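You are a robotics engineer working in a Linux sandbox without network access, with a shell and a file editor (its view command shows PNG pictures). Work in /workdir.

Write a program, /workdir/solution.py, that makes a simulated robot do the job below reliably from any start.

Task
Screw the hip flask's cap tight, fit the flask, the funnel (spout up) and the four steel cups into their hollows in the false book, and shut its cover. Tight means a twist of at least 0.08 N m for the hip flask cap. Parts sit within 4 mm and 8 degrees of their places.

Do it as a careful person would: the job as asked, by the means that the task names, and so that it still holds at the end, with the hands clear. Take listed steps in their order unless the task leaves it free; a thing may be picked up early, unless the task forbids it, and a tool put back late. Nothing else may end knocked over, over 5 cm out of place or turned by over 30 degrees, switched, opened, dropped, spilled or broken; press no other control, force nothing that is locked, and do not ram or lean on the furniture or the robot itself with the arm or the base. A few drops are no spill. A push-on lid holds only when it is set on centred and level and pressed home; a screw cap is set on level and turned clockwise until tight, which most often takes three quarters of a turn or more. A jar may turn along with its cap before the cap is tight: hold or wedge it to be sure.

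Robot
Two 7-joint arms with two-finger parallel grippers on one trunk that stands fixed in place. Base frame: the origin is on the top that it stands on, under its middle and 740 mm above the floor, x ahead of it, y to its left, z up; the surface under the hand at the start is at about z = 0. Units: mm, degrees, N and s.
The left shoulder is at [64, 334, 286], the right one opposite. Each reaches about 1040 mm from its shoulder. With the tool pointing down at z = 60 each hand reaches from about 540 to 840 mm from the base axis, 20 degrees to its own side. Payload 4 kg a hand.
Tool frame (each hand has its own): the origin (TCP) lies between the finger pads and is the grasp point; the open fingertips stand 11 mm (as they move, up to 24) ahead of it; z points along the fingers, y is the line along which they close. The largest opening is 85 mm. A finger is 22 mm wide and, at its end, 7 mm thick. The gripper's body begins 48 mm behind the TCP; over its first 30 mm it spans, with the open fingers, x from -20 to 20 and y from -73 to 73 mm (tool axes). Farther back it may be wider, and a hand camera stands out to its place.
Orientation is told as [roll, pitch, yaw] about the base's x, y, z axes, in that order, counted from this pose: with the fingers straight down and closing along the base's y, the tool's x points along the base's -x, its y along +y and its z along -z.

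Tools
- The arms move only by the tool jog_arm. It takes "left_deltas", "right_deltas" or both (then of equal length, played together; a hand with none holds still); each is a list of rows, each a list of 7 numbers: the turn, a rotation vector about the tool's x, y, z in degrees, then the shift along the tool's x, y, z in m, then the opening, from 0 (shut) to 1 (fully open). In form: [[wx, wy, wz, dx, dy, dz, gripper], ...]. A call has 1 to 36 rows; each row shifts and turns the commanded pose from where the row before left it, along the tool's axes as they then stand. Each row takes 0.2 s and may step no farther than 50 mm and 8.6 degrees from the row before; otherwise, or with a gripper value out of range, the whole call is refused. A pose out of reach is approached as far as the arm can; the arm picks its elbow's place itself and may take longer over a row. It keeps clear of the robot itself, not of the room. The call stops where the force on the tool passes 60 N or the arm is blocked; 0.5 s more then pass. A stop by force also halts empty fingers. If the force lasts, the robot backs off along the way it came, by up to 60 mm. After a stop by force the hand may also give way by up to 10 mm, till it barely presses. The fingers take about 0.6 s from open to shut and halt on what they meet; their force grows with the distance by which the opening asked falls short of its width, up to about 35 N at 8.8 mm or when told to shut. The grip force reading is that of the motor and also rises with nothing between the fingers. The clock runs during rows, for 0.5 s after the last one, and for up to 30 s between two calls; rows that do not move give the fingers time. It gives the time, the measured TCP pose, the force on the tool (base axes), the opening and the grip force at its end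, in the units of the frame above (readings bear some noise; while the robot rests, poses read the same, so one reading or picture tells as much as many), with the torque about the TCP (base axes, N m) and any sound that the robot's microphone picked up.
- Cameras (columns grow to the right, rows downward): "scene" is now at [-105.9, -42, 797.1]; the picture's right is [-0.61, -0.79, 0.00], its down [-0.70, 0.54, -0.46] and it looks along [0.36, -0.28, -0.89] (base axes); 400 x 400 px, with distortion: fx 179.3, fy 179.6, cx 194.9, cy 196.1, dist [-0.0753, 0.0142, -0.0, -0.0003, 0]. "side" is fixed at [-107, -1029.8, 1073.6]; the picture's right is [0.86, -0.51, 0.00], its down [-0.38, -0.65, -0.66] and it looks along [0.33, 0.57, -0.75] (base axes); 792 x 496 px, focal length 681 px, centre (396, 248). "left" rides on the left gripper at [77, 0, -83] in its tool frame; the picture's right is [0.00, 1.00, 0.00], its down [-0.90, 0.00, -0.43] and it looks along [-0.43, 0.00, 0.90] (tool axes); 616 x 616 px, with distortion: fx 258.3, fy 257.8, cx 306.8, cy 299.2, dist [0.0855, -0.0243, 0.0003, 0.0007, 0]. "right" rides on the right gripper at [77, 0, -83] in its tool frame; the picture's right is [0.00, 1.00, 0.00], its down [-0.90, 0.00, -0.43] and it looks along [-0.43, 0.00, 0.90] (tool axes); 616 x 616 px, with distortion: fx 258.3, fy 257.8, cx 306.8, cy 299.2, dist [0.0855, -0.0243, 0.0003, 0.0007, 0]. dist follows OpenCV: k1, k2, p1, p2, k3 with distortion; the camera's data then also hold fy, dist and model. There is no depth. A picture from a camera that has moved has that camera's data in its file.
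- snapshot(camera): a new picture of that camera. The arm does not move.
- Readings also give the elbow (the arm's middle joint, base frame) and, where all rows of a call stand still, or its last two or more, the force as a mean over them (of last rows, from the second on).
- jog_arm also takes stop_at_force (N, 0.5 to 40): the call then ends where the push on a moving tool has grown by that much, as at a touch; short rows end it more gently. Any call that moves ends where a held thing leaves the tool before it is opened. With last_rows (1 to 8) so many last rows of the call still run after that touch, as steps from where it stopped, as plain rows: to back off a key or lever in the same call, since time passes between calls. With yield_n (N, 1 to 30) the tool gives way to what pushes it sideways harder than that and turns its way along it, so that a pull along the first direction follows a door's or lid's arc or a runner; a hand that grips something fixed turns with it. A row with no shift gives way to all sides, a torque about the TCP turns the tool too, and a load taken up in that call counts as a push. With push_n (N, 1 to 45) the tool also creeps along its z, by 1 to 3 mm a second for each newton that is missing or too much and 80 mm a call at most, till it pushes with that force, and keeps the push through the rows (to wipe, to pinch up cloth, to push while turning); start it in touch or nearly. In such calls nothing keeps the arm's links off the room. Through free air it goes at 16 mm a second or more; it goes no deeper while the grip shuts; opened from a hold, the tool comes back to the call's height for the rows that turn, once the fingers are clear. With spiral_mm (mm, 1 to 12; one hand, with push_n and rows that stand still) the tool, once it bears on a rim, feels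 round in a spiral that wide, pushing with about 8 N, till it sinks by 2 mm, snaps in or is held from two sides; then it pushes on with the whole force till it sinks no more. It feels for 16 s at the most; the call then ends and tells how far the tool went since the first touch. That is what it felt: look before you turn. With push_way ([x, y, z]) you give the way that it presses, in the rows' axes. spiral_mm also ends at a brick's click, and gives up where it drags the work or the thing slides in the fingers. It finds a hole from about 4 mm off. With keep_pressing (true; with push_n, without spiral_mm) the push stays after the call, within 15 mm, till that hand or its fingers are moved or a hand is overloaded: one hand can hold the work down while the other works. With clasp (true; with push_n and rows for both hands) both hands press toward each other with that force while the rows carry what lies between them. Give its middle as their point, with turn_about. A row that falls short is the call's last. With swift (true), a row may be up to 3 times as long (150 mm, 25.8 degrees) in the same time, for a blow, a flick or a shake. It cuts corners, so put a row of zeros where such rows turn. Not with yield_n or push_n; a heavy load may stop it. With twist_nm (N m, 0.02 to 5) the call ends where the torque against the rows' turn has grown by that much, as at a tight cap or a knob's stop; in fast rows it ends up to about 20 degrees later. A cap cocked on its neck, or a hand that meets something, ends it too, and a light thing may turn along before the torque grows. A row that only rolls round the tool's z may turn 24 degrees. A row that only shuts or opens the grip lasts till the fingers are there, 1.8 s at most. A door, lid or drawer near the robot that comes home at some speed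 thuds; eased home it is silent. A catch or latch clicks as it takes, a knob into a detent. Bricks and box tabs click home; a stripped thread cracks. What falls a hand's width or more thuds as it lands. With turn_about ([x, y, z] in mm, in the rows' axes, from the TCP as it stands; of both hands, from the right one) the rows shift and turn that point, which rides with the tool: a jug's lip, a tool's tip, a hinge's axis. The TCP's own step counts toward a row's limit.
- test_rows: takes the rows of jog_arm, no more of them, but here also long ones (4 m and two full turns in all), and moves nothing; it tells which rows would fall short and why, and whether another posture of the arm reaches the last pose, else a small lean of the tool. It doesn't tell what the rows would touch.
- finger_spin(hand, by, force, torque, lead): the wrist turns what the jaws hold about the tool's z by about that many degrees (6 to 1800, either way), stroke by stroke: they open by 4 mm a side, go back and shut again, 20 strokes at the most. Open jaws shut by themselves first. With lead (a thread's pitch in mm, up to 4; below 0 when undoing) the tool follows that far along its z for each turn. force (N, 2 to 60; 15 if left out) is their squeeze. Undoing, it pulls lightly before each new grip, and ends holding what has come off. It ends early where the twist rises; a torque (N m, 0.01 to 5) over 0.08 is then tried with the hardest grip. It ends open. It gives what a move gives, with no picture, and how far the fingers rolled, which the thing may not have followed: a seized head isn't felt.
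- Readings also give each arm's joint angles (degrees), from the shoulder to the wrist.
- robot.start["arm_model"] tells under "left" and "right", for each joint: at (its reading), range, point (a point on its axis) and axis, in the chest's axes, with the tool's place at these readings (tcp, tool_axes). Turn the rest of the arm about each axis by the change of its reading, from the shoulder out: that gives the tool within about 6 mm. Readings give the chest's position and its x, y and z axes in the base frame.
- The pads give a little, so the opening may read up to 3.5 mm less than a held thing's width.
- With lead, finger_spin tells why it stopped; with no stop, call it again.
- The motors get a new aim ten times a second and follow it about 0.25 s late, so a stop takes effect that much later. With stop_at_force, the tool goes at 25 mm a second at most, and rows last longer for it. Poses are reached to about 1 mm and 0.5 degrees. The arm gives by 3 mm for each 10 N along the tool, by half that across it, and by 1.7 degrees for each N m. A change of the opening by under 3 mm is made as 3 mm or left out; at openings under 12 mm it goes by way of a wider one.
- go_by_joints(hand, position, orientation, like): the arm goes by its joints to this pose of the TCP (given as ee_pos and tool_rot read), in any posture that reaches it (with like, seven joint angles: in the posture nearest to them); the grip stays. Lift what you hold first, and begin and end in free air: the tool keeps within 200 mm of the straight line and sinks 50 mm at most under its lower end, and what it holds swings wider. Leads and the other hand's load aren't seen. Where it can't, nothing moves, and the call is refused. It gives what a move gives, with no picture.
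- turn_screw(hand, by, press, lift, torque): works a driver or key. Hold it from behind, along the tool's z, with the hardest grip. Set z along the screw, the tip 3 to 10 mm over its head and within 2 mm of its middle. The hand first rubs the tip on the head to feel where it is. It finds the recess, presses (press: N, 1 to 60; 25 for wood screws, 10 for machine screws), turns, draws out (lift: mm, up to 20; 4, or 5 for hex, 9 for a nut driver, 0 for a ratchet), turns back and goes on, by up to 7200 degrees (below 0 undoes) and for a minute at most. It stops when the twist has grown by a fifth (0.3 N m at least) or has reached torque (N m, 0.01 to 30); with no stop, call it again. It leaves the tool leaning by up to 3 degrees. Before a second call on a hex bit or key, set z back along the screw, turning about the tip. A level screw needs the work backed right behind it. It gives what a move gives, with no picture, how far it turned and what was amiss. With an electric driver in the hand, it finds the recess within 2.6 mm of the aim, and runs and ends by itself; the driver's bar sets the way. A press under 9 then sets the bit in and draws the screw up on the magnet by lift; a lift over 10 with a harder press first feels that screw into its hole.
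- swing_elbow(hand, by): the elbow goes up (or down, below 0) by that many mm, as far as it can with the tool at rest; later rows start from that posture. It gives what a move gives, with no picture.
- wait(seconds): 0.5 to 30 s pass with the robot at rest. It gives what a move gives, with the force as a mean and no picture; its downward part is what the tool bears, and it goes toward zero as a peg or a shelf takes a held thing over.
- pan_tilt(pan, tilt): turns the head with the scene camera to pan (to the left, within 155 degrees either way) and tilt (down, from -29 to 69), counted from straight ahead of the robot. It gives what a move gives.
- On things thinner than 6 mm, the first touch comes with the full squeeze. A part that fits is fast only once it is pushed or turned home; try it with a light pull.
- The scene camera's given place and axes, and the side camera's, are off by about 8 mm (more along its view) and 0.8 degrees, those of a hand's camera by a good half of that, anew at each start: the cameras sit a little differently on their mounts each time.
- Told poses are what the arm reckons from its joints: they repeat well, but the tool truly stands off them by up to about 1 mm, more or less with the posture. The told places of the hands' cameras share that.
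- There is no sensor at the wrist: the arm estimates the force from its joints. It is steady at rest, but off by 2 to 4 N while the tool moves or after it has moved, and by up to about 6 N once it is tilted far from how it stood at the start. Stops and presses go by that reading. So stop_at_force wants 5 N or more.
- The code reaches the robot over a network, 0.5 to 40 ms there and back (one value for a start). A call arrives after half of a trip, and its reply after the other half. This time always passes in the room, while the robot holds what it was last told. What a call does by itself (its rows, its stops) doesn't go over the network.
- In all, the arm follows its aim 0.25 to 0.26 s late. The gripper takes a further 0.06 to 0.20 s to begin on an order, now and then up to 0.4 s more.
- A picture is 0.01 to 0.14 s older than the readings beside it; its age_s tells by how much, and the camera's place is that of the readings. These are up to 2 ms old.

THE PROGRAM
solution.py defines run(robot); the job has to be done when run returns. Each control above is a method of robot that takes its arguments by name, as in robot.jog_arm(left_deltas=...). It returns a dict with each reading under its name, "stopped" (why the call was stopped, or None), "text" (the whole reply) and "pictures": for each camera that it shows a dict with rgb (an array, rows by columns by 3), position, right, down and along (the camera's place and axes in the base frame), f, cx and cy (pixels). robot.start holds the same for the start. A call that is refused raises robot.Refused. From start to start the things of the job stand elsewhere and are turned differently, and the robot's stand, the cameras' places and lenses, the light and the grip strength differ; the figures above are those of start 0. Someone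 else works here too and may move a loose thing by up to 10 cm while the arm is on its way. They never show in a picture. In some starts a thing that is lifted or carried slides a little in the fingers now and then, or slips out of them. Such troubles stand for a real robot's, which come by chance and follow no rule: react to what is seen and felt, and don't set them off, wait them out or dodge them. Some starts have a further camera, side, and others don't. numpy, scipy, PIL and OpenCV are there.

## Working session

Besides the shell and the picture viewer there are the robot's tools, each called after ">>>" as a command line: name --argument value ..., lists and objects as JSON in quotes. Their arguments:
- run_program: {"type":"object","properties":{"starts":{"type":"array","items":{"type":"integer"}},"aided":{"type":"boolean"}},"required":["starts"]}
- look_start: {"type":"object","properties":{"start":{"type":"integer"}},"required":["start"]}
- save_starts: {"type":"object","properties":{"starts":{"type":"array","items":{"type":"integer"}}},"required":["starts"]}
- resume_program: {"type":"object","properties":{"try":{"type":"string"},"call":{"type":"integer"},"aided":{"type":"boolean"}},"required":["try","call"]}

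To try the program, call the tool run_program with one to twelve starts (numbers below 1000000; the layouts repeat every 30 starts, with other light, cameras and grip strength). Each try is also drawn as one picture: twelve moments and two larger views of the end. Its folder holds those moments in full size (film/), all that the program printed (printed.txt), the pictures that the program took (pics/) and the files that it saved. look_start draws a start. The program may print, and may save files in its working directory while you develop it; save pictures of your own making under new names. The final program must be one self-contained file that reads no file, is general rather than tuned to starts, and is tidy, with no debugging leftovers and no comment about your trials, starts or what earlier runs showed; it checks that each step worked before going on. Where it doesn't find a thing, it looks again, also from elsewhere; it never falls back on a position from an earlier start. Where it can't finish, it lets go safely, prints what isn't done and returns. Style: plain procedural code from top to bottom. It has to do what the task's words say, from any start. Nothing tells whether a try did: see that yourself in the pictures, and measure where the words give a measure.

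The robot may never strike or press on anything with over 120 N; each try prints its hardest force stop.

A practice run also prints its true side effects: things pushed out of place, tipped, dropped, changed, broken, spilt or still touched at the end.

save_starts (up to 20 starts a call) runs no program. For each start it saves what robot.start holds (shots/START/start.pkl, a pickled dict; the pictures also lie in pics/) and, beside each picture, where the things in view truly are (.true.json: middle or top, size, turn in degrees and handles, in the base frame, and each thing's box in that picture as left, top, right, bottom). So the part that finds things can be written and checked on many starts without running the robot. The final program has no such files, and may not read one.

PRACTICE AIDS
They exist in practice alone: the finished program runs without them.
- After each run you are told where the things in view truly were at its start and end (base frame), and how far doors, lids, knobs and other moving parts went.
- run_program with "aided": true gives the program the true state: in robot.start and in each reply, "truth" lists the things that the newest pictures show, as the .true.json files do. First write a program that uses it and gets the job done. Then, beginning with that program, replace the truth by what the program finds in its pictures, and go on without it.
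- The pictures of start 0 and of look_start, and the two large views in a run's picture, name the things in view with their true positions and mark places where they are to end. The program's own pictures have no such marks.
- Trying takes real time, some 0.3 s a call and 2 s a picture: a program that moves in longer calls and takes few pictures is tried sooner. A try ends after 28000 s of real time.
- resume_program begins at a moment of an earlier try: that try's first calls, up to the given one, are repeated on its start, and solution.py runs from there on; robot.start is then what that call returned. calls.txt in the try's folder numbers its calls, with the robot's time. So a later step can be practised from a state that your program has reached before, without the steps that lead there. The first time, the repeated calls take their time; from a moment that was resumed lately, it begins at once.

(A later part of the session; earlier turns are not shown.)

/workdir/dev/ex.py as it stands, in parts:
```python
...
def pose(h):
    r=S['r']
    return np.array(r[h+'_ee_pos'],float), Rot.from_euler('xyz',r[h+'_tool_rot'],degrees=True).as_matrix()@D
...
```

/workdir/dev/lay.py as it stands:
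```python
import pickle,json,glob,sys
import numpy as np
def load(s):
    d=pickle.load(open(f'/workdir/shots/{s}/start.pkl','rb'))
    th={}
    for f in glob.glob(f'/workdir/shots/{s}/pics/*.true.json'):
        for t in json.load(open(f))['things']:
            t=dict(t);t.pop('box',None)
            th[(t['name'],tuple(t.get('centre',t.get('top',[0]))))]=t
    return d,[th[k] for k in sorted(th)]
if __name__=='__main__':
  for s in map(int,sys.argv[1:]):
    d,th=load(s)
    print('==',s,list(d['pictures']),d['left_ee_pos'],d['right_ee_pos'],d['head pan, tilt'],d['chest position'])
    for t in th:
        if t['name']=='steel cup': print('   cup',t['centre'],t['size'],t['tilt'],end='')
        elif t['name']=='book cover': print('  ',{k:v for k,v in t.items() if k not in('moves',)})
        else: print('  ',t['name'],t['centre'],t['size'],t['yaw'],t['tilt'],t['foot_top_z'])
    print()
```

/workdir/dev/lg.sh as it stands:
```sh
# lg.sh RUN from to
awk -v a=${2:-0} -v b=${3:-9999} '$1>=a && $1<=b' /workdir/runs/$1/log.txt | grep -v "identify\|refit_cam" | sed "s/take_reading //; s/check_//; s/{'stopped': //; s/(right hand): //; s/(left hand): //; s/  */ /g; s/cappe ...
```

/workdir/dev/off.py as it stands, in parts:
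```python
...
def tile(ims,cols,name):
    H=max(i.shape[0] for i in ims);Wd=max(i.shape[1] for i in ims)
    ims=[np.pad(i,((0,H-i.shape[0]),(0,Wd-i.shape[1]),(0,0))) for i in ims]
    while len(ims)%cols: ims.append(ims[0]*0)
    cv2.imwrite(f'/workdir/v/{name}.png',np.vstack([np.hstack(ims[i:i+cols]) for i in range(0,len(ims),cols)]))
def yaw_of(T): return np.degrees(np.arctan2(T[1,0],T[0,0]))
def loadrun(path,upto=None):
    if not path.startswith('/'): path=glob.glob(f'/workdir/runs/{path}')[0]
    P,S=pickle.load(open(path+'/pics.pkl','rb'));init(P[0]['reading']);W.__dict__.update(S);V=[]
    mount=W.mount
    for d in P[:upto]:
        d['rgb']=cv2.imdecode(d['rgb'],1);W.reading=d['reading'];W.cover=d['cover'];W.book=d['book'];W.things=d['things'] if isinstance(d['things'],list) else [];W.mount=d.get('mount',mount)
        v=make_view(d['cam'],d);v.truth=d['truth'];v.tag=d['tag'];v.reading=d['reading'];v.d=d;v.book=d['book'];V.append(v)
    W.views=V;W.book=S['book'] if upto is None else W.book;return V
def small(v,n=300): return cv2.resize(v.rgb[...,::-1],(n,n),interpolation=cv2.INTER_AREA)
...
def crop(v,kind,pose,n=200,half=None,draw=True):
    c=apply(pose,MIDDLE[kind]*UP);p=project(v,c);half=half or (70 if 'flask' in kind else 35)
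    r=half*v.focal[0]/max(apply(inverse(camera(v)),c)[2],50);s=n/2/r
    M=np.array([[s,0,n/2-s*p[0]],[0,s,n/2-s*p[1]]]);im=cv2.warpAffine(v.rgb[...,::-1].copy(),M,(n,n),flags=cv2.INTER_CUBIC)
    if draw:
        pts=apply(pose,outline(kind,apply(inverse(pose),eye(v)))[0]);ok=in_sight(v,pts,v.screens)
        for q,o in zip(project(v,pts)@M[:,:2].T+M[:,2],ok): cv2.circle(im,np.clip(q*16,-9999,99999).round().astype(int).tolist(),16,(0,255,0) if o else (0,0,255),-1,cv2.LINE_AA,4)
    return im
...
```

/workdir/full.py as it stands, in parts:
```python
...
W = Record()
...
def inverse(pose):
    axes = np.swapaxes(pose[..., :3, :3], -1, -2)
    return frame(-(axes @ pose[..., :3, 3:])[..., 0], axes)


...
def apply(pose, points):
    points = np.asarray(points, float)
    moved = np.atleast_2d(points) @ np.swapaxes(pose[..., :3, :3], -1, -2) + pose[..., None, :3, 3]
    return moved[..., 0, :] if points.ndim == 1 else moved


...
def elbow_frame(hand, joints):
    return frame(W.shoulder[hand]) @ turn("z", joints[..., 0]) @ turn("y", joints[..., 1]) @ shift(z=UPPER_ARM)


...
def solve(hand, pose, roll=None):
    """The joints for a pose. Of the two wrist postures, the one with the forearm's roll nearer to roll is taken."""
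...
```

```bash
cd /workdir; sh dev/lg.sh 027_start3 0 9999 230 | uniq -f1 | head -40; echo; sh dev/lg.sh 027_start14 0 9999 200 | uniq | head -30; echo;  sh dev/lg.sh 027_start0 0 110 200
```

```text
36.2 swing_elbow right -> 37.4
71.2 search missing [] pics 14 (64s)
81.1 swing_elbow right -> 82.6
82.6 resting cap [0.67, 0.7] err[ 0.6 -1.4 -0.5] tilt 0/0 
87.2 take right cap tilt 0 w18.2 f21.1 (9s)
89.0 held 0.59 w18.2 [-0.4 0.2 0.6 1.2] err[-0.2 -1.2 -0.9] tilt 2/0 pic15 
93.7 held 0.52 w18.2 [ 2.9 -0.3 -0.3 -7. ] err[ 0.5 -1.1 0.2] tilt 8/1 pic16 
95.2 right [683.3, -647.4, 151.5] {'right hand out of reach, approached as far as the arm can': 'row 4 (row 4: joint 4 at its end (1 is at the shoulder); short by 3.0 mm and 1.0 degrees)'} 
95.2 set_cap_on TROUBLE the right hand did not get there: right hand out of reach, approached as far as the arm can: row 4 (row 4: joint 4 at its end (1 is at the shoulder); short by 3.0 mm and 1.0 degrees) [0.63, 0.5]
95.2 start_cap TROUBLE the right hand did not get there: right hand out of reach, approached as far as the arm can: row 4 (row 4: joint 4 at its end (1 is at the shoulder); short by 3.0 mm and 1.0 degrees) [0.63, 0.5]
96.0 back_off 
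98.5 held 0.61 w18.2 [ -5.4 0.1 21.5 -40.6] err[ 9.9 -14.3 -18.9] tilt 34/7 pic17 
99.5 right [664.4, -638.2, 161.9] {'right hand out of reach, approached as far as the arm can': 'row 1 (row 1: joint 4 at its end (1 is at the shoulder); short by 6.0 mm and 5.0 degrees)'} 
99.5 set_cap_on TROUBLE the right hand did not get there: right hand out of reach, approached as far as the arm can: row 1 (row 1: joint 4 at its end (1 is at the shoulder); short by 6.0 mm and 5.0 degrees) [0.67, 0.46]
99.5 start_cap TROUBLE the right hand did not get there: right hand out of reach, approached as far as the arm can: row 1 (row 1: joint 4 at its end (1 is at the shoulder); short by 6.0 mm and 5.0 degrees) [0.67, 0.46]
100.2 back_off 
100.2 TEST 12 6 at its end (1 is at the shoulder); short by 5.0 mm and 2.0 degrees; no clear posture reaches the last pose from here; it does with the tool turned by [-4.0, -13.0, -7.0] degrees about the base axes)
100.2 TEST 12 6 at its end (1 is at the shoulder); short by 4.0 mm and 2.0 degrees; no clear posture reaches the last pose from here; it does with the tool turned by [-4.0, -13.0, -7.0] degrees about the base axes)
100.2 TEST 11 6 at its end (1 is at the shoulder); short by 8.0 mm and 5.0 degrees; no clear posture reaches the last pose from here; it does with the tool turned by [-4.0, -13.0, -7.0] degrees about the base axes)
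100.2 TEST 12 at its end (1 is at the shoulder); short by 11.0 mm and 3.0 degrees; no clear posture reaches the last pose from here; it does with the tool turned by [-4.0, -13.0, -7.0] degrees about the base axes)
100.2 TEST 34 at its end (1 is at the shoulder); short by 18.0 mm and 1.0 degrees; no clear posture reaches the last pose from here; it does with the tool turned by [-4.0, -13.0, -7.0] degrees about the base axes)
100.2 TEST 34 at its end (1 is at the shoulder); short by 17.0 mm and 1.0 degrees; no clear posture reaches the last pose from here; it does with the tool turned by [-4.0, -13.0, -7.0] degrees about the base axes)
100.2 TEST 34 6 at its end (1 is at the shoulder); short by 9.0 mm and 4.0 degrees; no clear posture reaches the last pose from here; it does with the tool turned by [-4.0, -13.0, -7.0] degrees about the base axes)
100.2 TEST 34 at its end (1 is at the shoulder); short by 25.0 mm and 5.0 degrees; no clear posture reaches the last pose from here; it does with the tool turned by [-4.0, -13.0, -7.0] degrees about the base axes)
100.2 TEST 34 6 at its end (1 is at the shoulder); short by 9.0 mm and 4.0 degrees; no clear posture reaches the last pose from here; it does with the tool turned by [-4.0, -13.0, -7.0] degrees about the base axes)
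100.2 TEST 34 at its end (1 is at the shoulder); short by 10.0 mm and 5.0 degrees; no clear posture reaches the last pose from here; it does with the tool turned by [-4.0, -13.0, -7.0] degrees about the base axes)
100.2 detour 2 [ -28.5 73.8 4.2 3.5 108.2 -151.5] [ -33.4 81.3 0. 20.2 135.4 -147.9] 
100.2 TEST 5 6 at its end (1 is at the shoulder); short by 7.0 mm and 3.0 degrees; no clear posture reaches the last pose from here; it does with the tool turned by [-4.0, -13.0, -7.0] degrees about the base axes)
100.2 set_cap_on TROUBLE there is no clear way for the right hand [0.67, 0.46]
100.2 start_cap TROUBLE there is no clear way for the right hand [0.67, 0.46]
101.1 back_off 
101.1 TEST 12 6 at its end (1 is at the shoulder); short by 5.0 mm and 2.0 degrees; no clear posture reaches the last pose from here; it does with the tool turned by [-4.0, -13.0, -7.0] degrees about the base axes)
101.1 TEST 12 6 at its end (1 is at the shoulder); short by 4.0 mm and 2.0 degrees; no clear posture reaches the last pose from here; it does with the tool turned by [-4.0, -13.0, -7.0] degrees about the base axes)
101.1 TEST 11 6 at its end (1 is at the shoulder); short by 8.0 mm and 5.0 degrees; no clear posture reaches the last pose from here; it does with the tool turned by [-4.0, -13.0, -7.0] degrees about the base axes)
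101.1 TEST 12 at its end (1 is at the shoulder); short by 11.0 mm and 3.0 degrees; no clear posture reaches the last pose from here; it does with the tool turned by [-4.0, -13.0, -7.0] degrees about the base axes)
101.1 TEST 34 at its end (1 is at the shoulder); short by 18.0 mm and 1.0 degrees; no clear posture reaches the last pose from here; it does with the tool turned by [-4.0, -13.0, -7.0] degrees about the base axes)
101.1 TEST 34 at its end (1 is at the shoulder); short by 17.0 mm and 1.0 degrees; no clear posture reaches the last pose from here; it does with the tool turned by [-4.0, -13.0, -7.0] degrees about the base axes)
101.1 TEST 34 6 at its end (1 is at the shoulder); short by 9.0 mm and 4.0 degrees; no clear posture reaches the last pose from here; it does with the tool turned by [-4.0, -13.0, -7.0] degrees about the base axes)
101.1 TEST 34 at its end (1 is at the shoulder); short by 25.0 mm and 5.0 degrees; no clear posture reaches the last pose from here; it does with the tool turned by [-4.0, -13.0, -7.0] degrees about the base axes)
101.1 TEST 34 6 at its end (1 is at the shoulder); short by 9.0 mm and 4.0 degrees; no clear posture reaches the last pose from here; it does with the tool turned by [-4.0, -13.0, -7.0] degrees about the base axes)

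8.3 swing_elbow right -> 10.7
18.2 swing_elbow left -> 20.1
48.4 swing_elbow left -> 49.7
52.3 left [-104.5, 232.2, 320.4] 'row 5 the arm was blocked (forearm on something outside)', 'hardest press of base, trunk or arm so far': '64 N', 'stops so far': '1'} 
52.3 search TROUBLE the left hand did not get there: stopped in row 5 the arm was blocked (forearm on something outside); the commanded pose is now the measured one []
52.3 start_cap TROUBLE the left hand did not get there: stopped in row 5 the arm was blocked (forearm on something outside); the commanded pose is now the measured one []
52.3 back_off 
59.9 left [158.4, -37.1, 229.7] {'hardest press of base, trunk or arm so far': '64 N', 'stops so far': '1'} 
64.0 left [298.6, 330.1, 230.0] {'hardest press of base, trunk or arm so far': '64 N', 'stops so far': '1'} 
66.1 left [388.6, 520.7, 230.2] {'hardest press of base, trunk or arm so far': '64 N', 'stops so far': '1'} 
68.2 left [509.5, 590.8, 229.6] {'hardest press of base, trunk or arm so far': '64 N', 'stops so far': '1'} 
71.1 left [579.2, 330.1, 230.1] {'hardest press of base, trunk or arm so far': '64 N', 'stops so far': '1'} 
75.3 left [201.0, 211.2, 199.9] {'hardest press of base, trunk or arm so far': '64 N', 'stops so far': '1'} 
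79.2 left [-60.8, 122.5, 230.2] {'hardest press of base, trunk or arm so far': '64 N', 'stops so far': '1'} 
83.0 left [157.5, -37.2, 229.9] {'hardest press of base, trunk or arm so far': '64 N', 'stops so far': '1'} 
89.4 left [229.0, 499.7, 229.5] {'hardest press of base, trunk or arm so far': '64 N', 'stops so far': '1'} 
94.4 left [171.5, 183.6, 199.7] {'hardest press of base, trunk or arm so far': '64 N', 'stops so far': '1'} 
99.1 left [-148.5, 210.6, 229.5] {'hardest press of base, trunk or arm so far': '64 N', 'stops so far': '1'} 
107.3 left [168.5, 180.4, 199.9] {'hardest press of base, trunk or arm so far': '64 N', 'stops so far': '1'} 
111.4 left [577.7, 277.4, 185.3] {'hardest press of base, trunk or arm so far': '64 N', 'stops so far': '1'} 
127.5 left [217.1, 23.0, 356.3] {'hardest press of base, trunk or arm so far': '64 N', 'stops so far': '1'} 
131.4 left [-16.4, 171.6, 173.3] {'hardest press of base, trunk or arm so far': '64 N', 'stops so far': '1'} 
135.3 left [-66.8, 195.4, 198.8] 'row 12 the arm was blocked (forearm on something outside)', 'hardest press of base, trunk or arm so far': '65 N', 'stops so far': '2'} 
135.3 search TROUBLE the left hand did not get there: stopped in row 12 the arm was blocked (forearm on something outside); the commanded pose is now the measured one [0.32, 0.35]
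135.3 start_cap TROUBLE the left hand did not get there: stopped in row 12 the arm was blocked (forearm on something outside); the commanded pose is now the measured one [0.32, 0.35]
135.3 back_off 
135.3 start_cap TROUBLE there is no way to take the cap [0.32, 0.35]
135.3 back_off 
135.3 start_cap TROUBLE there is no way to take the cap [0.32, 0.35]
135.3 back_off 

57.4 swing_elbow right -> 59.5
70.9 search missing [] pics 14 (65s)
70.9 PLAN flask [ 401 -581 0] right tilt 0 w58 cost 20 cover 91 final True to [ 592 -459 0] 
92.7 cover_angle 125.5 0.03 
96.3 cover_angle 125.5 0.01 
100.1 cover_angle 125.5 0.01 
104.6 cover_angle 85.5 0.05 
104.6 swing_cover TROUBLE the cover is not to be seen [0.16, 0.2]
104.6 start_cap TROUBLE the cover is not to be seen [0.16, 0.2]
104.6 back_off 
107.5 cover_angle 125.5 0.02 
```

```bash
cd /workdir/dev && python3 - <<'EOF'
from off import *
ims=[]
V=loadrun('027_start0');ims+=[small(V[i],330) for i in (14,15,16,17)]
V=loadrun('027_start3')
for i in (15,16,17):
    v=V[i];W.mount=v.d['mount'];t=v.d['things'][v.d['held']['right'][0]]
    ims.append(crop(v,'cap',t.pose,330,45))
    print(v.reading['right_joint angles'],solve('right',v.tool))
tile(ims,4,'a')
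EOF
python3 - <<'EOF'
import pickle
s=pickle.load(open('/workdir/shots/3/start.pkl','rb'))
print([ (j['range']) for j in s['arm_model']['right']['joints']] if 'joints' in s['arm_model']['right'] else s['arm_model']['right'])
EOF
```

```text
[-19.4, 34.2, 14.7, 107.3, -12.9, 39.8, 26.3] [-29.4  33.9 106.9  -0.   38.9 -14.1]
[-29.3, 65.6, -15.7, 22.5, 15.3, 92.0, 147.1] [ -26.5   64.7   23.    -1.    91.4 -150.3]
[-29.1, 73.9, -13.5, 4.7, 9.7, 107.7, 151.0] [ -28.6   73.4    5.1    3.5  107.6 -151.6]
{'at': [9.2, 21.58, 46.09, 89.06, -15.76, 75.95, -141.15], 'range': [[-175.0, 175.0], [-126.0, 126.0], [-175.0, 175.0], [2.0, 145.0], [-175.0, 175.0], [-117.0, 117.0], [-175.0, 175.0]], 'point': [[60.0, -330.0, -128.3], [60.9, -335.3, 0.0], [138.2, -329.2, 195.7], [218.1, -311.8, 389.6], [379.6, -433.3, 337.9], [459.9, -497.4, 312.5], [460.3, -497.8, 145.1]], 'axis': [[0.0, 0.0, 1.0], [-0.1599, 0.9871, 0.0], [-0.363, -0.0588, -0.9299], [0.5504, 0.7917, -0.2649], [-0.7577, 0.607, 0.2398], [0.625, 0.7806, -0.0012], [-0.0015, 0.0028, 1.0]], 'slides': [False, False, False, False, False, False, False], 'tcp': [460.5, -498.2, 3.0], 'tool_axes': [[-1.0, -0.0029, -0.0015], [-0.0029, 1.0, -0.0028], [0.0015, -0.0028, -1.0]]}
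```

View /workdir/v/a.png

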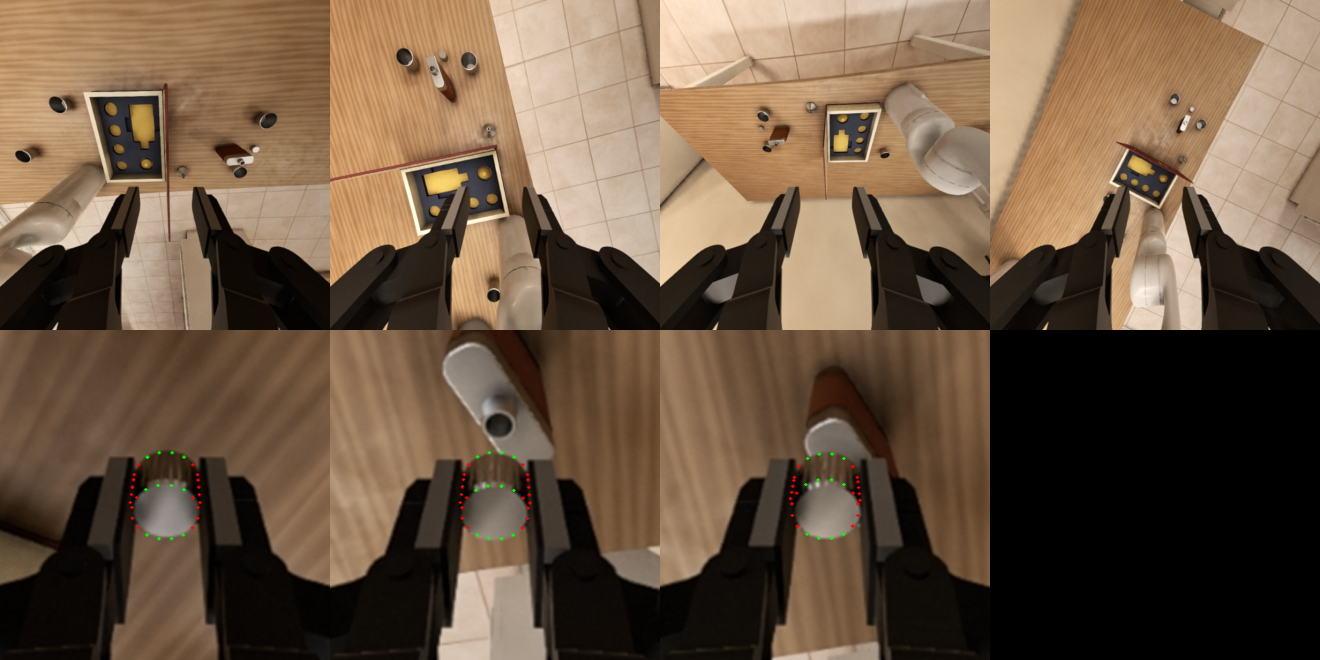

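View /workdir/runs/027_start14/film.png

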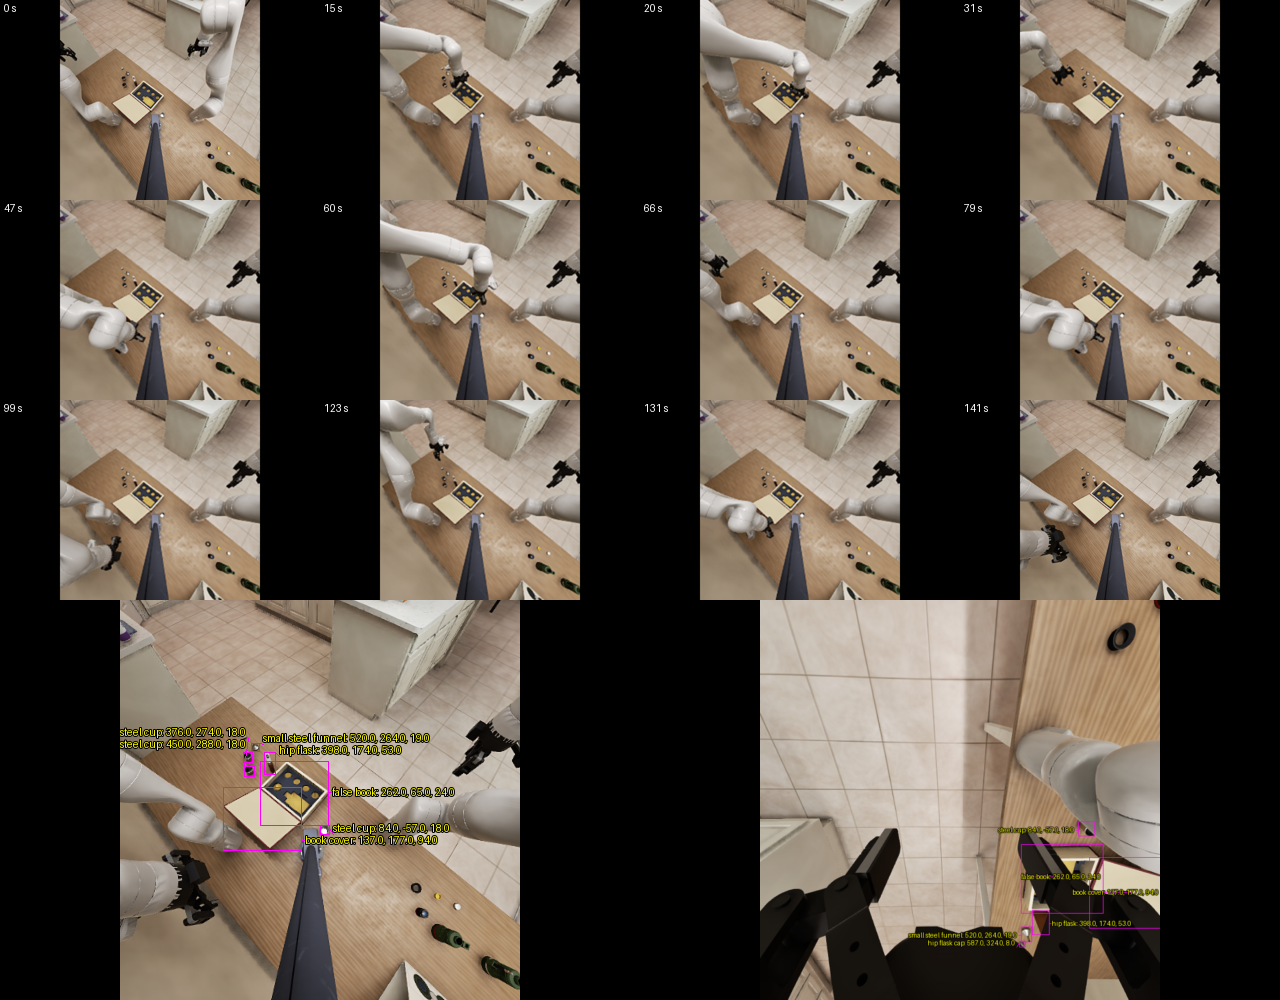

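```bash
cd /workdir/dev && sed -n 20,30p ../runs/027_start14/calls.txt | cut -c1-200; python3 - <<'EOF'
from off import *
V=loadrun('027_start14')
print(yaw_of(W.table),W.table_x,W.table_y)
I=inverse(W.table)
print('feet',apply(I,W.shoulder['left']),apply(I,W.shoulder['right']))
for i,v in enumerate(V):
    r=v.reading;q=solve('left',v.tool)
    print(i,r['time'],v.tag[-3:-1],np.int32(apply(I,r['left_ee_pos'])),'elb',np.int32(apply(I,r['left_elbow'])),np.int32(apply(I,elbow_frame('left',q)[:3,3])),np.int32(r['left_joint angles']))
print([(t.kind,np.int32(t.pose[:3,3]),round(t.pose[2,2],1)) for t in V[-1].d['things']])
EOF
grep identify ../runs/027_start14/log.txt | cut -c1-80
```

```text
20 33.7 s test_rows
21 35.6 s jog_arm
22 35.6 s snapshot
23 35.8 s test_rows
24 38.5 s jog_arm
25 38.6 s snapshot
26 38.7 s test_rows
27 42.7 s jog_arm
28 46.6 s jog_arm
29 46.7 s snapshot
30 46.8 s test_rows
44.75 [-241.7  958.3] (np.float64(-313.6020574230423), np.float64(373.1202904883261))
feet [274.9 192.1 285.8] [-189.7 -276.6  285.8]
0 15.1 ['calibrate', 'look_at'] [ 269 -133  185] elb [308 105 696] [272 107 697] [ 27  13 -22 117   7  50 -94]
1 20.1 ['calibrate', 'look_at'] [ 122 -169  163] elb [243  37 676] [215  50 677] [ 58  22 -12 108   5  49 -33]
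2 23.2 ['calibrate', 'look_at'] [173 -30 163] elb [284 151 705] [261 163 705] [ 40   6 -31 132   5  42  44]
3 31.2 ['search', 'survey'] [445  23 229] elb [259 216 706] [254 211 705] [  4  -4   4 125   0  57 -45]
4 33.5 ['search', 'survey'] [641  96 229] elb [369 138 692] [375 165 693] [-11  14  23 105  -6  61 -37]
5 35.6 ['search', 'survey'] [777  60 229] elb [484 113 642] [490 135 642] [-22  32  12  77  -7  71   5]
6 38.5 ['search', 'survey'] [ 644 -173  230] elb [449  51 641] [432  35 643] [-4 32 -7 77  4 70 41]
7 46.6 ['search', 'survey'] [ 41 128 229] elb [287 233 705] [298 198 705] [ 50  -4 -62 124  -5  58  99]
8 49.7 ['search', 'survey'] [ 41 252 229] elb [310 265 699] [298 186 705] [ 64 -10 -73 123 -11  59  63]
9 59.9 ['search', 'survey'] [  86 -137  229] elb [279  63 685] [222 100 693] [ 46  18 -37 103  12  61 -12]
10 64.0 ['search', 'survey'] [444  24 230] elb [257 217 706] [254 212 705] [  0  -4   1 125   0  57 -44]
11 66.1 ['search', 'survey'] [642  96 230] elb [373 146 691] [378 165 692] [-17  14  16 105  -5  61 -39]
12 68.2 ['search', 'survey'] [777  60 229] elb [488 125 641] [491 135 642] [-26  32   7  77  -3  71   3]
13 71.1 ['search', 'survey'] [ 643 -173  230] elb [458  59 639] [432  35 642] [ -7  32 -12  76   7  71  39]
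14 79.2 ['search', 'survey'] [ 43 129 230] elb [280 260 701] [300 198 705] [ 41  -8 -68 124  -8  59 104]
15 83.0 ['search', 'survey'] [  85 -137  229] elb [272  68 688] [222 101 693] [ 49  17 -32 104  10  61 123]
16 89.4 ['search', 'survey'] [514 193 229] elb [247 213 704] [248 191 705] [-17  -5  26 126   2  58  42]
17 99.1 ['search', 'survey'] [ 42 254 229] elb [309 219 703] [300 185 705] [ 85  -5 -58 124  -5  58 143]
18 111.4 ['close_views', 'look_at'] [ 605 -209  185] elb [410  -4 632] [426   7 632] [11 34 10 81 -6 64 99]
19 131.4 ['close_views', 'look_at'] [109 133 173] elb [306 242 702] [320 208 703] [ 70  -7 -38 140  -6  45 135]
[('cup', array([374, 274,   0], dtype=int32), np.float64(1.0)), ('cup', array([449, 288,   0], dtype=int32), np.float64(1.0)), ('cup', array([ 84, -55,   0], dtype=int32), np.float64(1.0)), ('funnel', array([519, 264,   0], dtype=int32), np.float64(1.0)), ('cap', array([586, 324,   0], dtype=int32), np.float64(1.0)), ('flask', array([724, 674,   0], dtype=int32), np.float64(1.0))]
99.1 identify [364 281] cup 0 0.65 n4 
99.1 identify [119 179] cup 0 0.46 n4 
99.1 identify [460 301] cup 0 0.67 n4 
99.1 identify [ 95 -45] cup 0 0.69 n2 
99.1 identify [519 259] funnel 0 0.72 n3 
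99.1 identify [586 330] cap 0 0.77 n3 
111.4 identify [586 324] cap 0 0.74 n4 (3s)
111.4 identify [123 209] cup 0 0.47 n4 
111.4 identify [711 626] flask 0 0.54 n2 
111.4 identify [119 179] cup 0 0.46 n4 
```

```bash
cd /workdir
sh dev/lg.sh 027_start7 60 540 150 | grep -v "swing_elbow\|back_off\|resting\| take "
```

```text
98.5 search missing [] pics 16 (82s)
118.8 held 0.50 w18.3 [-0.1 -0. 0.8 -1.4] err[ 0.4 0.3 -0.8] tilt 91/90 pic17 
126.2 held 0.62 w18.3 [-0.4 0.1 1.4 -1.4] err[ 0.4 -0.8 -0.7] tilt 0/1 pic18 
128.0 held 0.61 w18.3 [-16.1 0.2 13.2 22.2] err[ 8.3 -2.5 -11.6] tilt 24/1 pic19 
129.9 held 0.51 w18.3 [-16.1 -0.1 12.9 21.2] err[ 2.6 -1.3 -13.9] tilt 1/22 pic20 
135.8 set_down right [ 683 -248 0] (19s)
135.8 PLAN flask [ 594 -637 9] right tilt 90 w58 cost 29 cover 150 final False to [ 500 -154 9] (4s)
155.6 held 0.69 w58.0 [-0.2 0.6 0.6 -0.2] err[-0.8 -0.7 -0.4] tilt 90/90 pic23 
161.2 held 0.70 w58.0 [-0.2 0.3 0.4 -0.4] err[-0.7 -0.1 -0.1] tilt 90/90 pic24 
163.0 held 0.68 w58.0 [-0.1 0.3 0.5 -0.4] err[-0.4 -0.3 -1.1] tilt 90/89 pic25 
169.2 set_down right [ 500 -154 9] (14s)
169.2 PLAN flask [ 503 -154 9] right tilt 80 w58 cost 3 cover 150 final True to [ 579 -778 0] 
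178.0 held 0.65 w58.0 [-0.5 0.5 0.4 -0.3] err[-1.2 -0.3 -0.6] tilt 90/90 pic28 
186.9 held 0.69 w58.0 [-0.3 0.3 1.1 0.1] err[-0.3 -0.3 0.2] tilt 0/1 pic29 
188.7 held 0.69 w58.0 [0. 0.1 1.2 0.1] err[-1. -1. 0.5] tilt 0/0 pic30 
194.4 set_down right [ 579 -778 0] (18s)
209.1 held 0.61 w18.3 [-33.3 0.5 -6.6 38.9] err[14.3 14.5 10.3] tilt 39/0 pic33 
221.8 held 0.64 w18.3 [ 0. 0.1 -1.2 0.3] err[-0.8 0.8 0.1] tilt 39/39 pic34 
225.3 held 0.51 w18.3 [-0.8 -0.2 -1.4 2.5] err[-0.6 -0.3 0.7] tilt 2/1 pic35 
230.9 set_cap_on z101.1 [(53.0, -19.0), (123.0, 137.0)] (40s)
243.2 start_cap [0.22, 0.55] (238s)
243.2 meeting [ 754 -389 35] tilt -75 w20 (6s)
259.3 held 0.64 w18.3 [-1.8 0.9 1.6 2.5] err[0.5 0.5 0.2] tilt 1/1 pic38 
317.2 right [753.5, -389.6, 157.7] 'the twist at the wrist rose to the torque asked for', 'fingers rolled': '2.0', 'strokes': '2'} 
323.3 held 0.73 w18.3 [-1.3 1. 0.1 -0.1] err[-0.4 -0. -0.4] tilt 0/0 pic39 
323.3 tighten_cap [(87.0, -60.0), (137.0, 97.0)] (97s)
323.3 PLAN G [ 755 -388 33] right tilt 0 w18.5 cost 176 cover 150 final False to [ 647 -212 0] 
337.2 held 0.75 w18.3 [-2.3 0.7 1.4 0.2] err[-1.2 -0. -1. ] tilt 0/1 pic40 
338.8 held 0.70 w18.3 [-2.5 0.8 1.9 0.5] err[-1.6 -0.2 -1.8] tilt 1/1 pic41 
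344.6 set_down right [ 647 -212 0] (14s)
344.6 PLAN G [ 649 -213 0] right tilt 70 w58 cost 38 cover 150 final False to [ 795 -342 9] 
361.4 held 0.72 w58.0 [ 0.6 -0.1 0.3 0. ] err[-0.8 0.2 -0.2] tilt 0/0 pic44 
366.2 held 0.59 w58.0 [ 0. -0.6 -0. -0.1] err[ 0.4 -1.2 0.1] tilt 90/90 pic45 
368.0 held 0.66 w58.0 [ 0.2 -0.5 -0.4 -0.2] err[-0.4 -1.1 -0.1] tilt 90/90 pic46 
374.2 set_down right [ 795 -342 9] (13s)
374.2 PLAN G [ 794 -342 9] right tilt 90 w58 cost 8 cover 150 final True to [ 466 -554 16] 
386.5 held 0.70 w58.0 [ 0.2 -0.2 0.1 -0.4] err[-0.3 0. -0.5] tilt 90/90 pic49 
390.3 held 0.66 w58.0 [-0.1 -0.3 -0.1 -0.4] err[-0.8 -0.5 -0.1] tilt 90/90 pic50 
392.1 held 0.72 w58.0 [ 0.1 -0. -0.7 -0.1] err[-0.1 -0.1 0.2] tilt 90/90 pic51 
400.9 set_down right [ 466 -554 16] (15s)
400.9 PLAN funnel [ 441 -734 0] right tilt 0 w8.6 cost 2 cover 150 final True to [ 517 -397 6] 
412.8 held 0.76 w8.4 [-0.6 -0.1 1.8 0.1] err[-1.2 -0.9 -1.8] tilt 1/0 pic53 
416.1 held 0.79 w8.4 [-0.1 0.4 0.5 -0.1] err[-1. -0.7 -0. ] tilt 1/1 pic54 
417.9 held 0.75 w8.4 [ 1.3 0.4 0.8 -1.7] err[ 0.5 -0.7 -0.2] tilt 2/1 pic55 
420.4 right [516.9, -397.4, 66.7] 'row 4 FORCE'} 
421.4 held 0.78 w8.4 [ 1.5 0.4 0.3 -1.6] err[-0.7 -0.9 0. ] tilt 1/3 pic56 
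423.9 right [516.3, -397.3, 65.7] 'row 4 FORCE'} 
424.9 held 0.77 w8.4 [ 1.1 0.4 0.4 -1. ] err[-0.2 -0.8 -0.2] tilt 1/3 pic57 
429.2 right [516.6, -397.6, 66.0] 'row 4 FORCE'} 
430.5 set_down TROUBLE the funnel does not go down into its place [0.75, 0.77]
431.2 PLAN funnel [ 518 -397 61] right tilt 0 w8.6 cost 2 cover 150 final True to [ 517 -397 6] 
432.8 held 0.79 w8.4 [0.3 0.5 0.2 0.4] err[-0.7 -1. -0.4] tilt 2/4 pic58 
434.6 held 0.78 w8.4 [0.6 0.3 0.1 0.4] err[-0.1 -0.1 -0. ] tilt 1/2 pic59 
442.6 set_down right [ 517 -397 6] (16s)
442.6 PLAN cup [ 434 -618 0] right tilt 0 w37 cost 3 cover 150 final True to [ 558 -518 6] 
456.5 held 0.87 w36.4 [-0.7 -0. 0.3 -0.1] err[-0.1 -0.1 -0.4] tilt 0/0 pic61 
459.5 held 0.77 w36.4 [-0.7 0.3 0.3 0. ] err[-0.6 -0.3 -0.2] tilt 0/0 pic62 
461.4 held 0.66 w36.4 [-0.9 0.4 0.4 0.1] err[-0.7 -0.9 -0.9] tilt 0/0 pic63 
469.7 set_down right [ 558 -518 6] (17s)
469.7 PLAN cup [ 725 -597 0] right tilt 15 w37 cost 4 cover 150 final True to [ 574 -467 6] 
479.7 held 0.76 w36.8 [-0.2 -0.1 2.7 -5.2] err[-3.1 0.8 -2.5] tilt 5/0 pic65 
483.8 held 0.75 w36.8 [-0.2 -0.1 3.2 -5.7] err[-1.9 1.5 -2.7] tilt 0/5 pic66 
485.5 held 0.85 w36.8 [ 11.5 0.3 2. -40. ] err[-6.3 6.1 5.7] tilt 34/6 pic67 
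487.5 held 0.68 w36.8 [ 10.8 -0. 4.4 -47.1] err[-8.1 8.7 -2.6] tilt 7/40 pic68 
488.6 held 0.72 w36.8 [ 7.6 -0. 3.7 -37.9] err[-6.4 6.1 -5.2] tilt 10/46 pic69 
492.3 right [568.2, -460.1, 59.1] 'row 5 FORCE'} 
493.2 held 0.85 w36.8 [ 3.5 0.2 -3.7 -1.3] err[-1.5 0.8 5.1] tilt 36/36 pic70 
495.2 held 0.80 w36.8 [ 3.5 0.3 -3.9 -1.4] err[-0.1 -1.3 5. ] tilt 0/0 pic71 
498.1 right [572.5, -464.4, 54.0] 'row 6 FORCE'} 
499.3 held 0.79 w36.8 [ 3. 0.3 -3.7 -0.4] err[ 0.2 -1.5 4.4] tilt 1/1 pic72 
503.1 right [572.7, -465.0, 54.0] 'row 6 FORCE'} 
504.6 set_down TROUBLE the cup does not go down into its place [0.62, 0.79]
505.4 PLAN cup [ 575 -467 66] right tilt 15 w37 cost 3 cover 150 final True to [ 574 -467 6] 
507.3 held 0.75 w36.8 [ 5.5 -0.2 7.5 -37.6] err[-11.4 2.8 -0.9] tilt 37/0 pic73 
508.3 set_down TROUBLE the cup has slid too far in the fingers [0.75, 0.75]
509.0 PLAN cup [ 552 -460 64] right tilt 15 w37 cost 3 cover 150 final True to [ 574 -467 6] 
515.2 held 0.76 w36.8 [ 10.2 0.1 4.6 -45.8] err[-8.7 8.8 -2.1] tilt 8/37 pic74 
516.9 held 0.75 w36.8 [ 9.5 -0.2 2.9 -41.1] err[-8.2 7.4 -3.4] tilt 4/45 pic75 
521.3 right [569.3, -460.9, 57.8] 'row 5 FORCE'} 
522.3 held 0.74 w36.8 [ 10.7 -0. 0.1 -39.8] err[-8.8 8.1 -0.6] tilt 1/40 pic76 
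526.6 right [573.5, -462.0, 58.4] 'row 3 FORCE'} 
527.6 held 0.85 w36.8 [ 3.4 0.3 -3.7 -0.7] err[-1.3 1.3 4.8] tilt 39/39 pic77 
530.4 held 0.81 w36.8 [ 2.3 -0.1 -4. 2.5] err[ 0.7 -1.3 5. ] tilt 3/3 pic78 
534.5 right [572.6, -464.9, 65.0] 'row 3 FORCE'} 
535.8 set_down TROUBLE the cup does not go down into its place [0.72, 0.81]
536.6 PLAN cup [ 574 -467 67] right tilt 15 w37 cost 4 cover 150 final True to [ 574 -467 6] 
```

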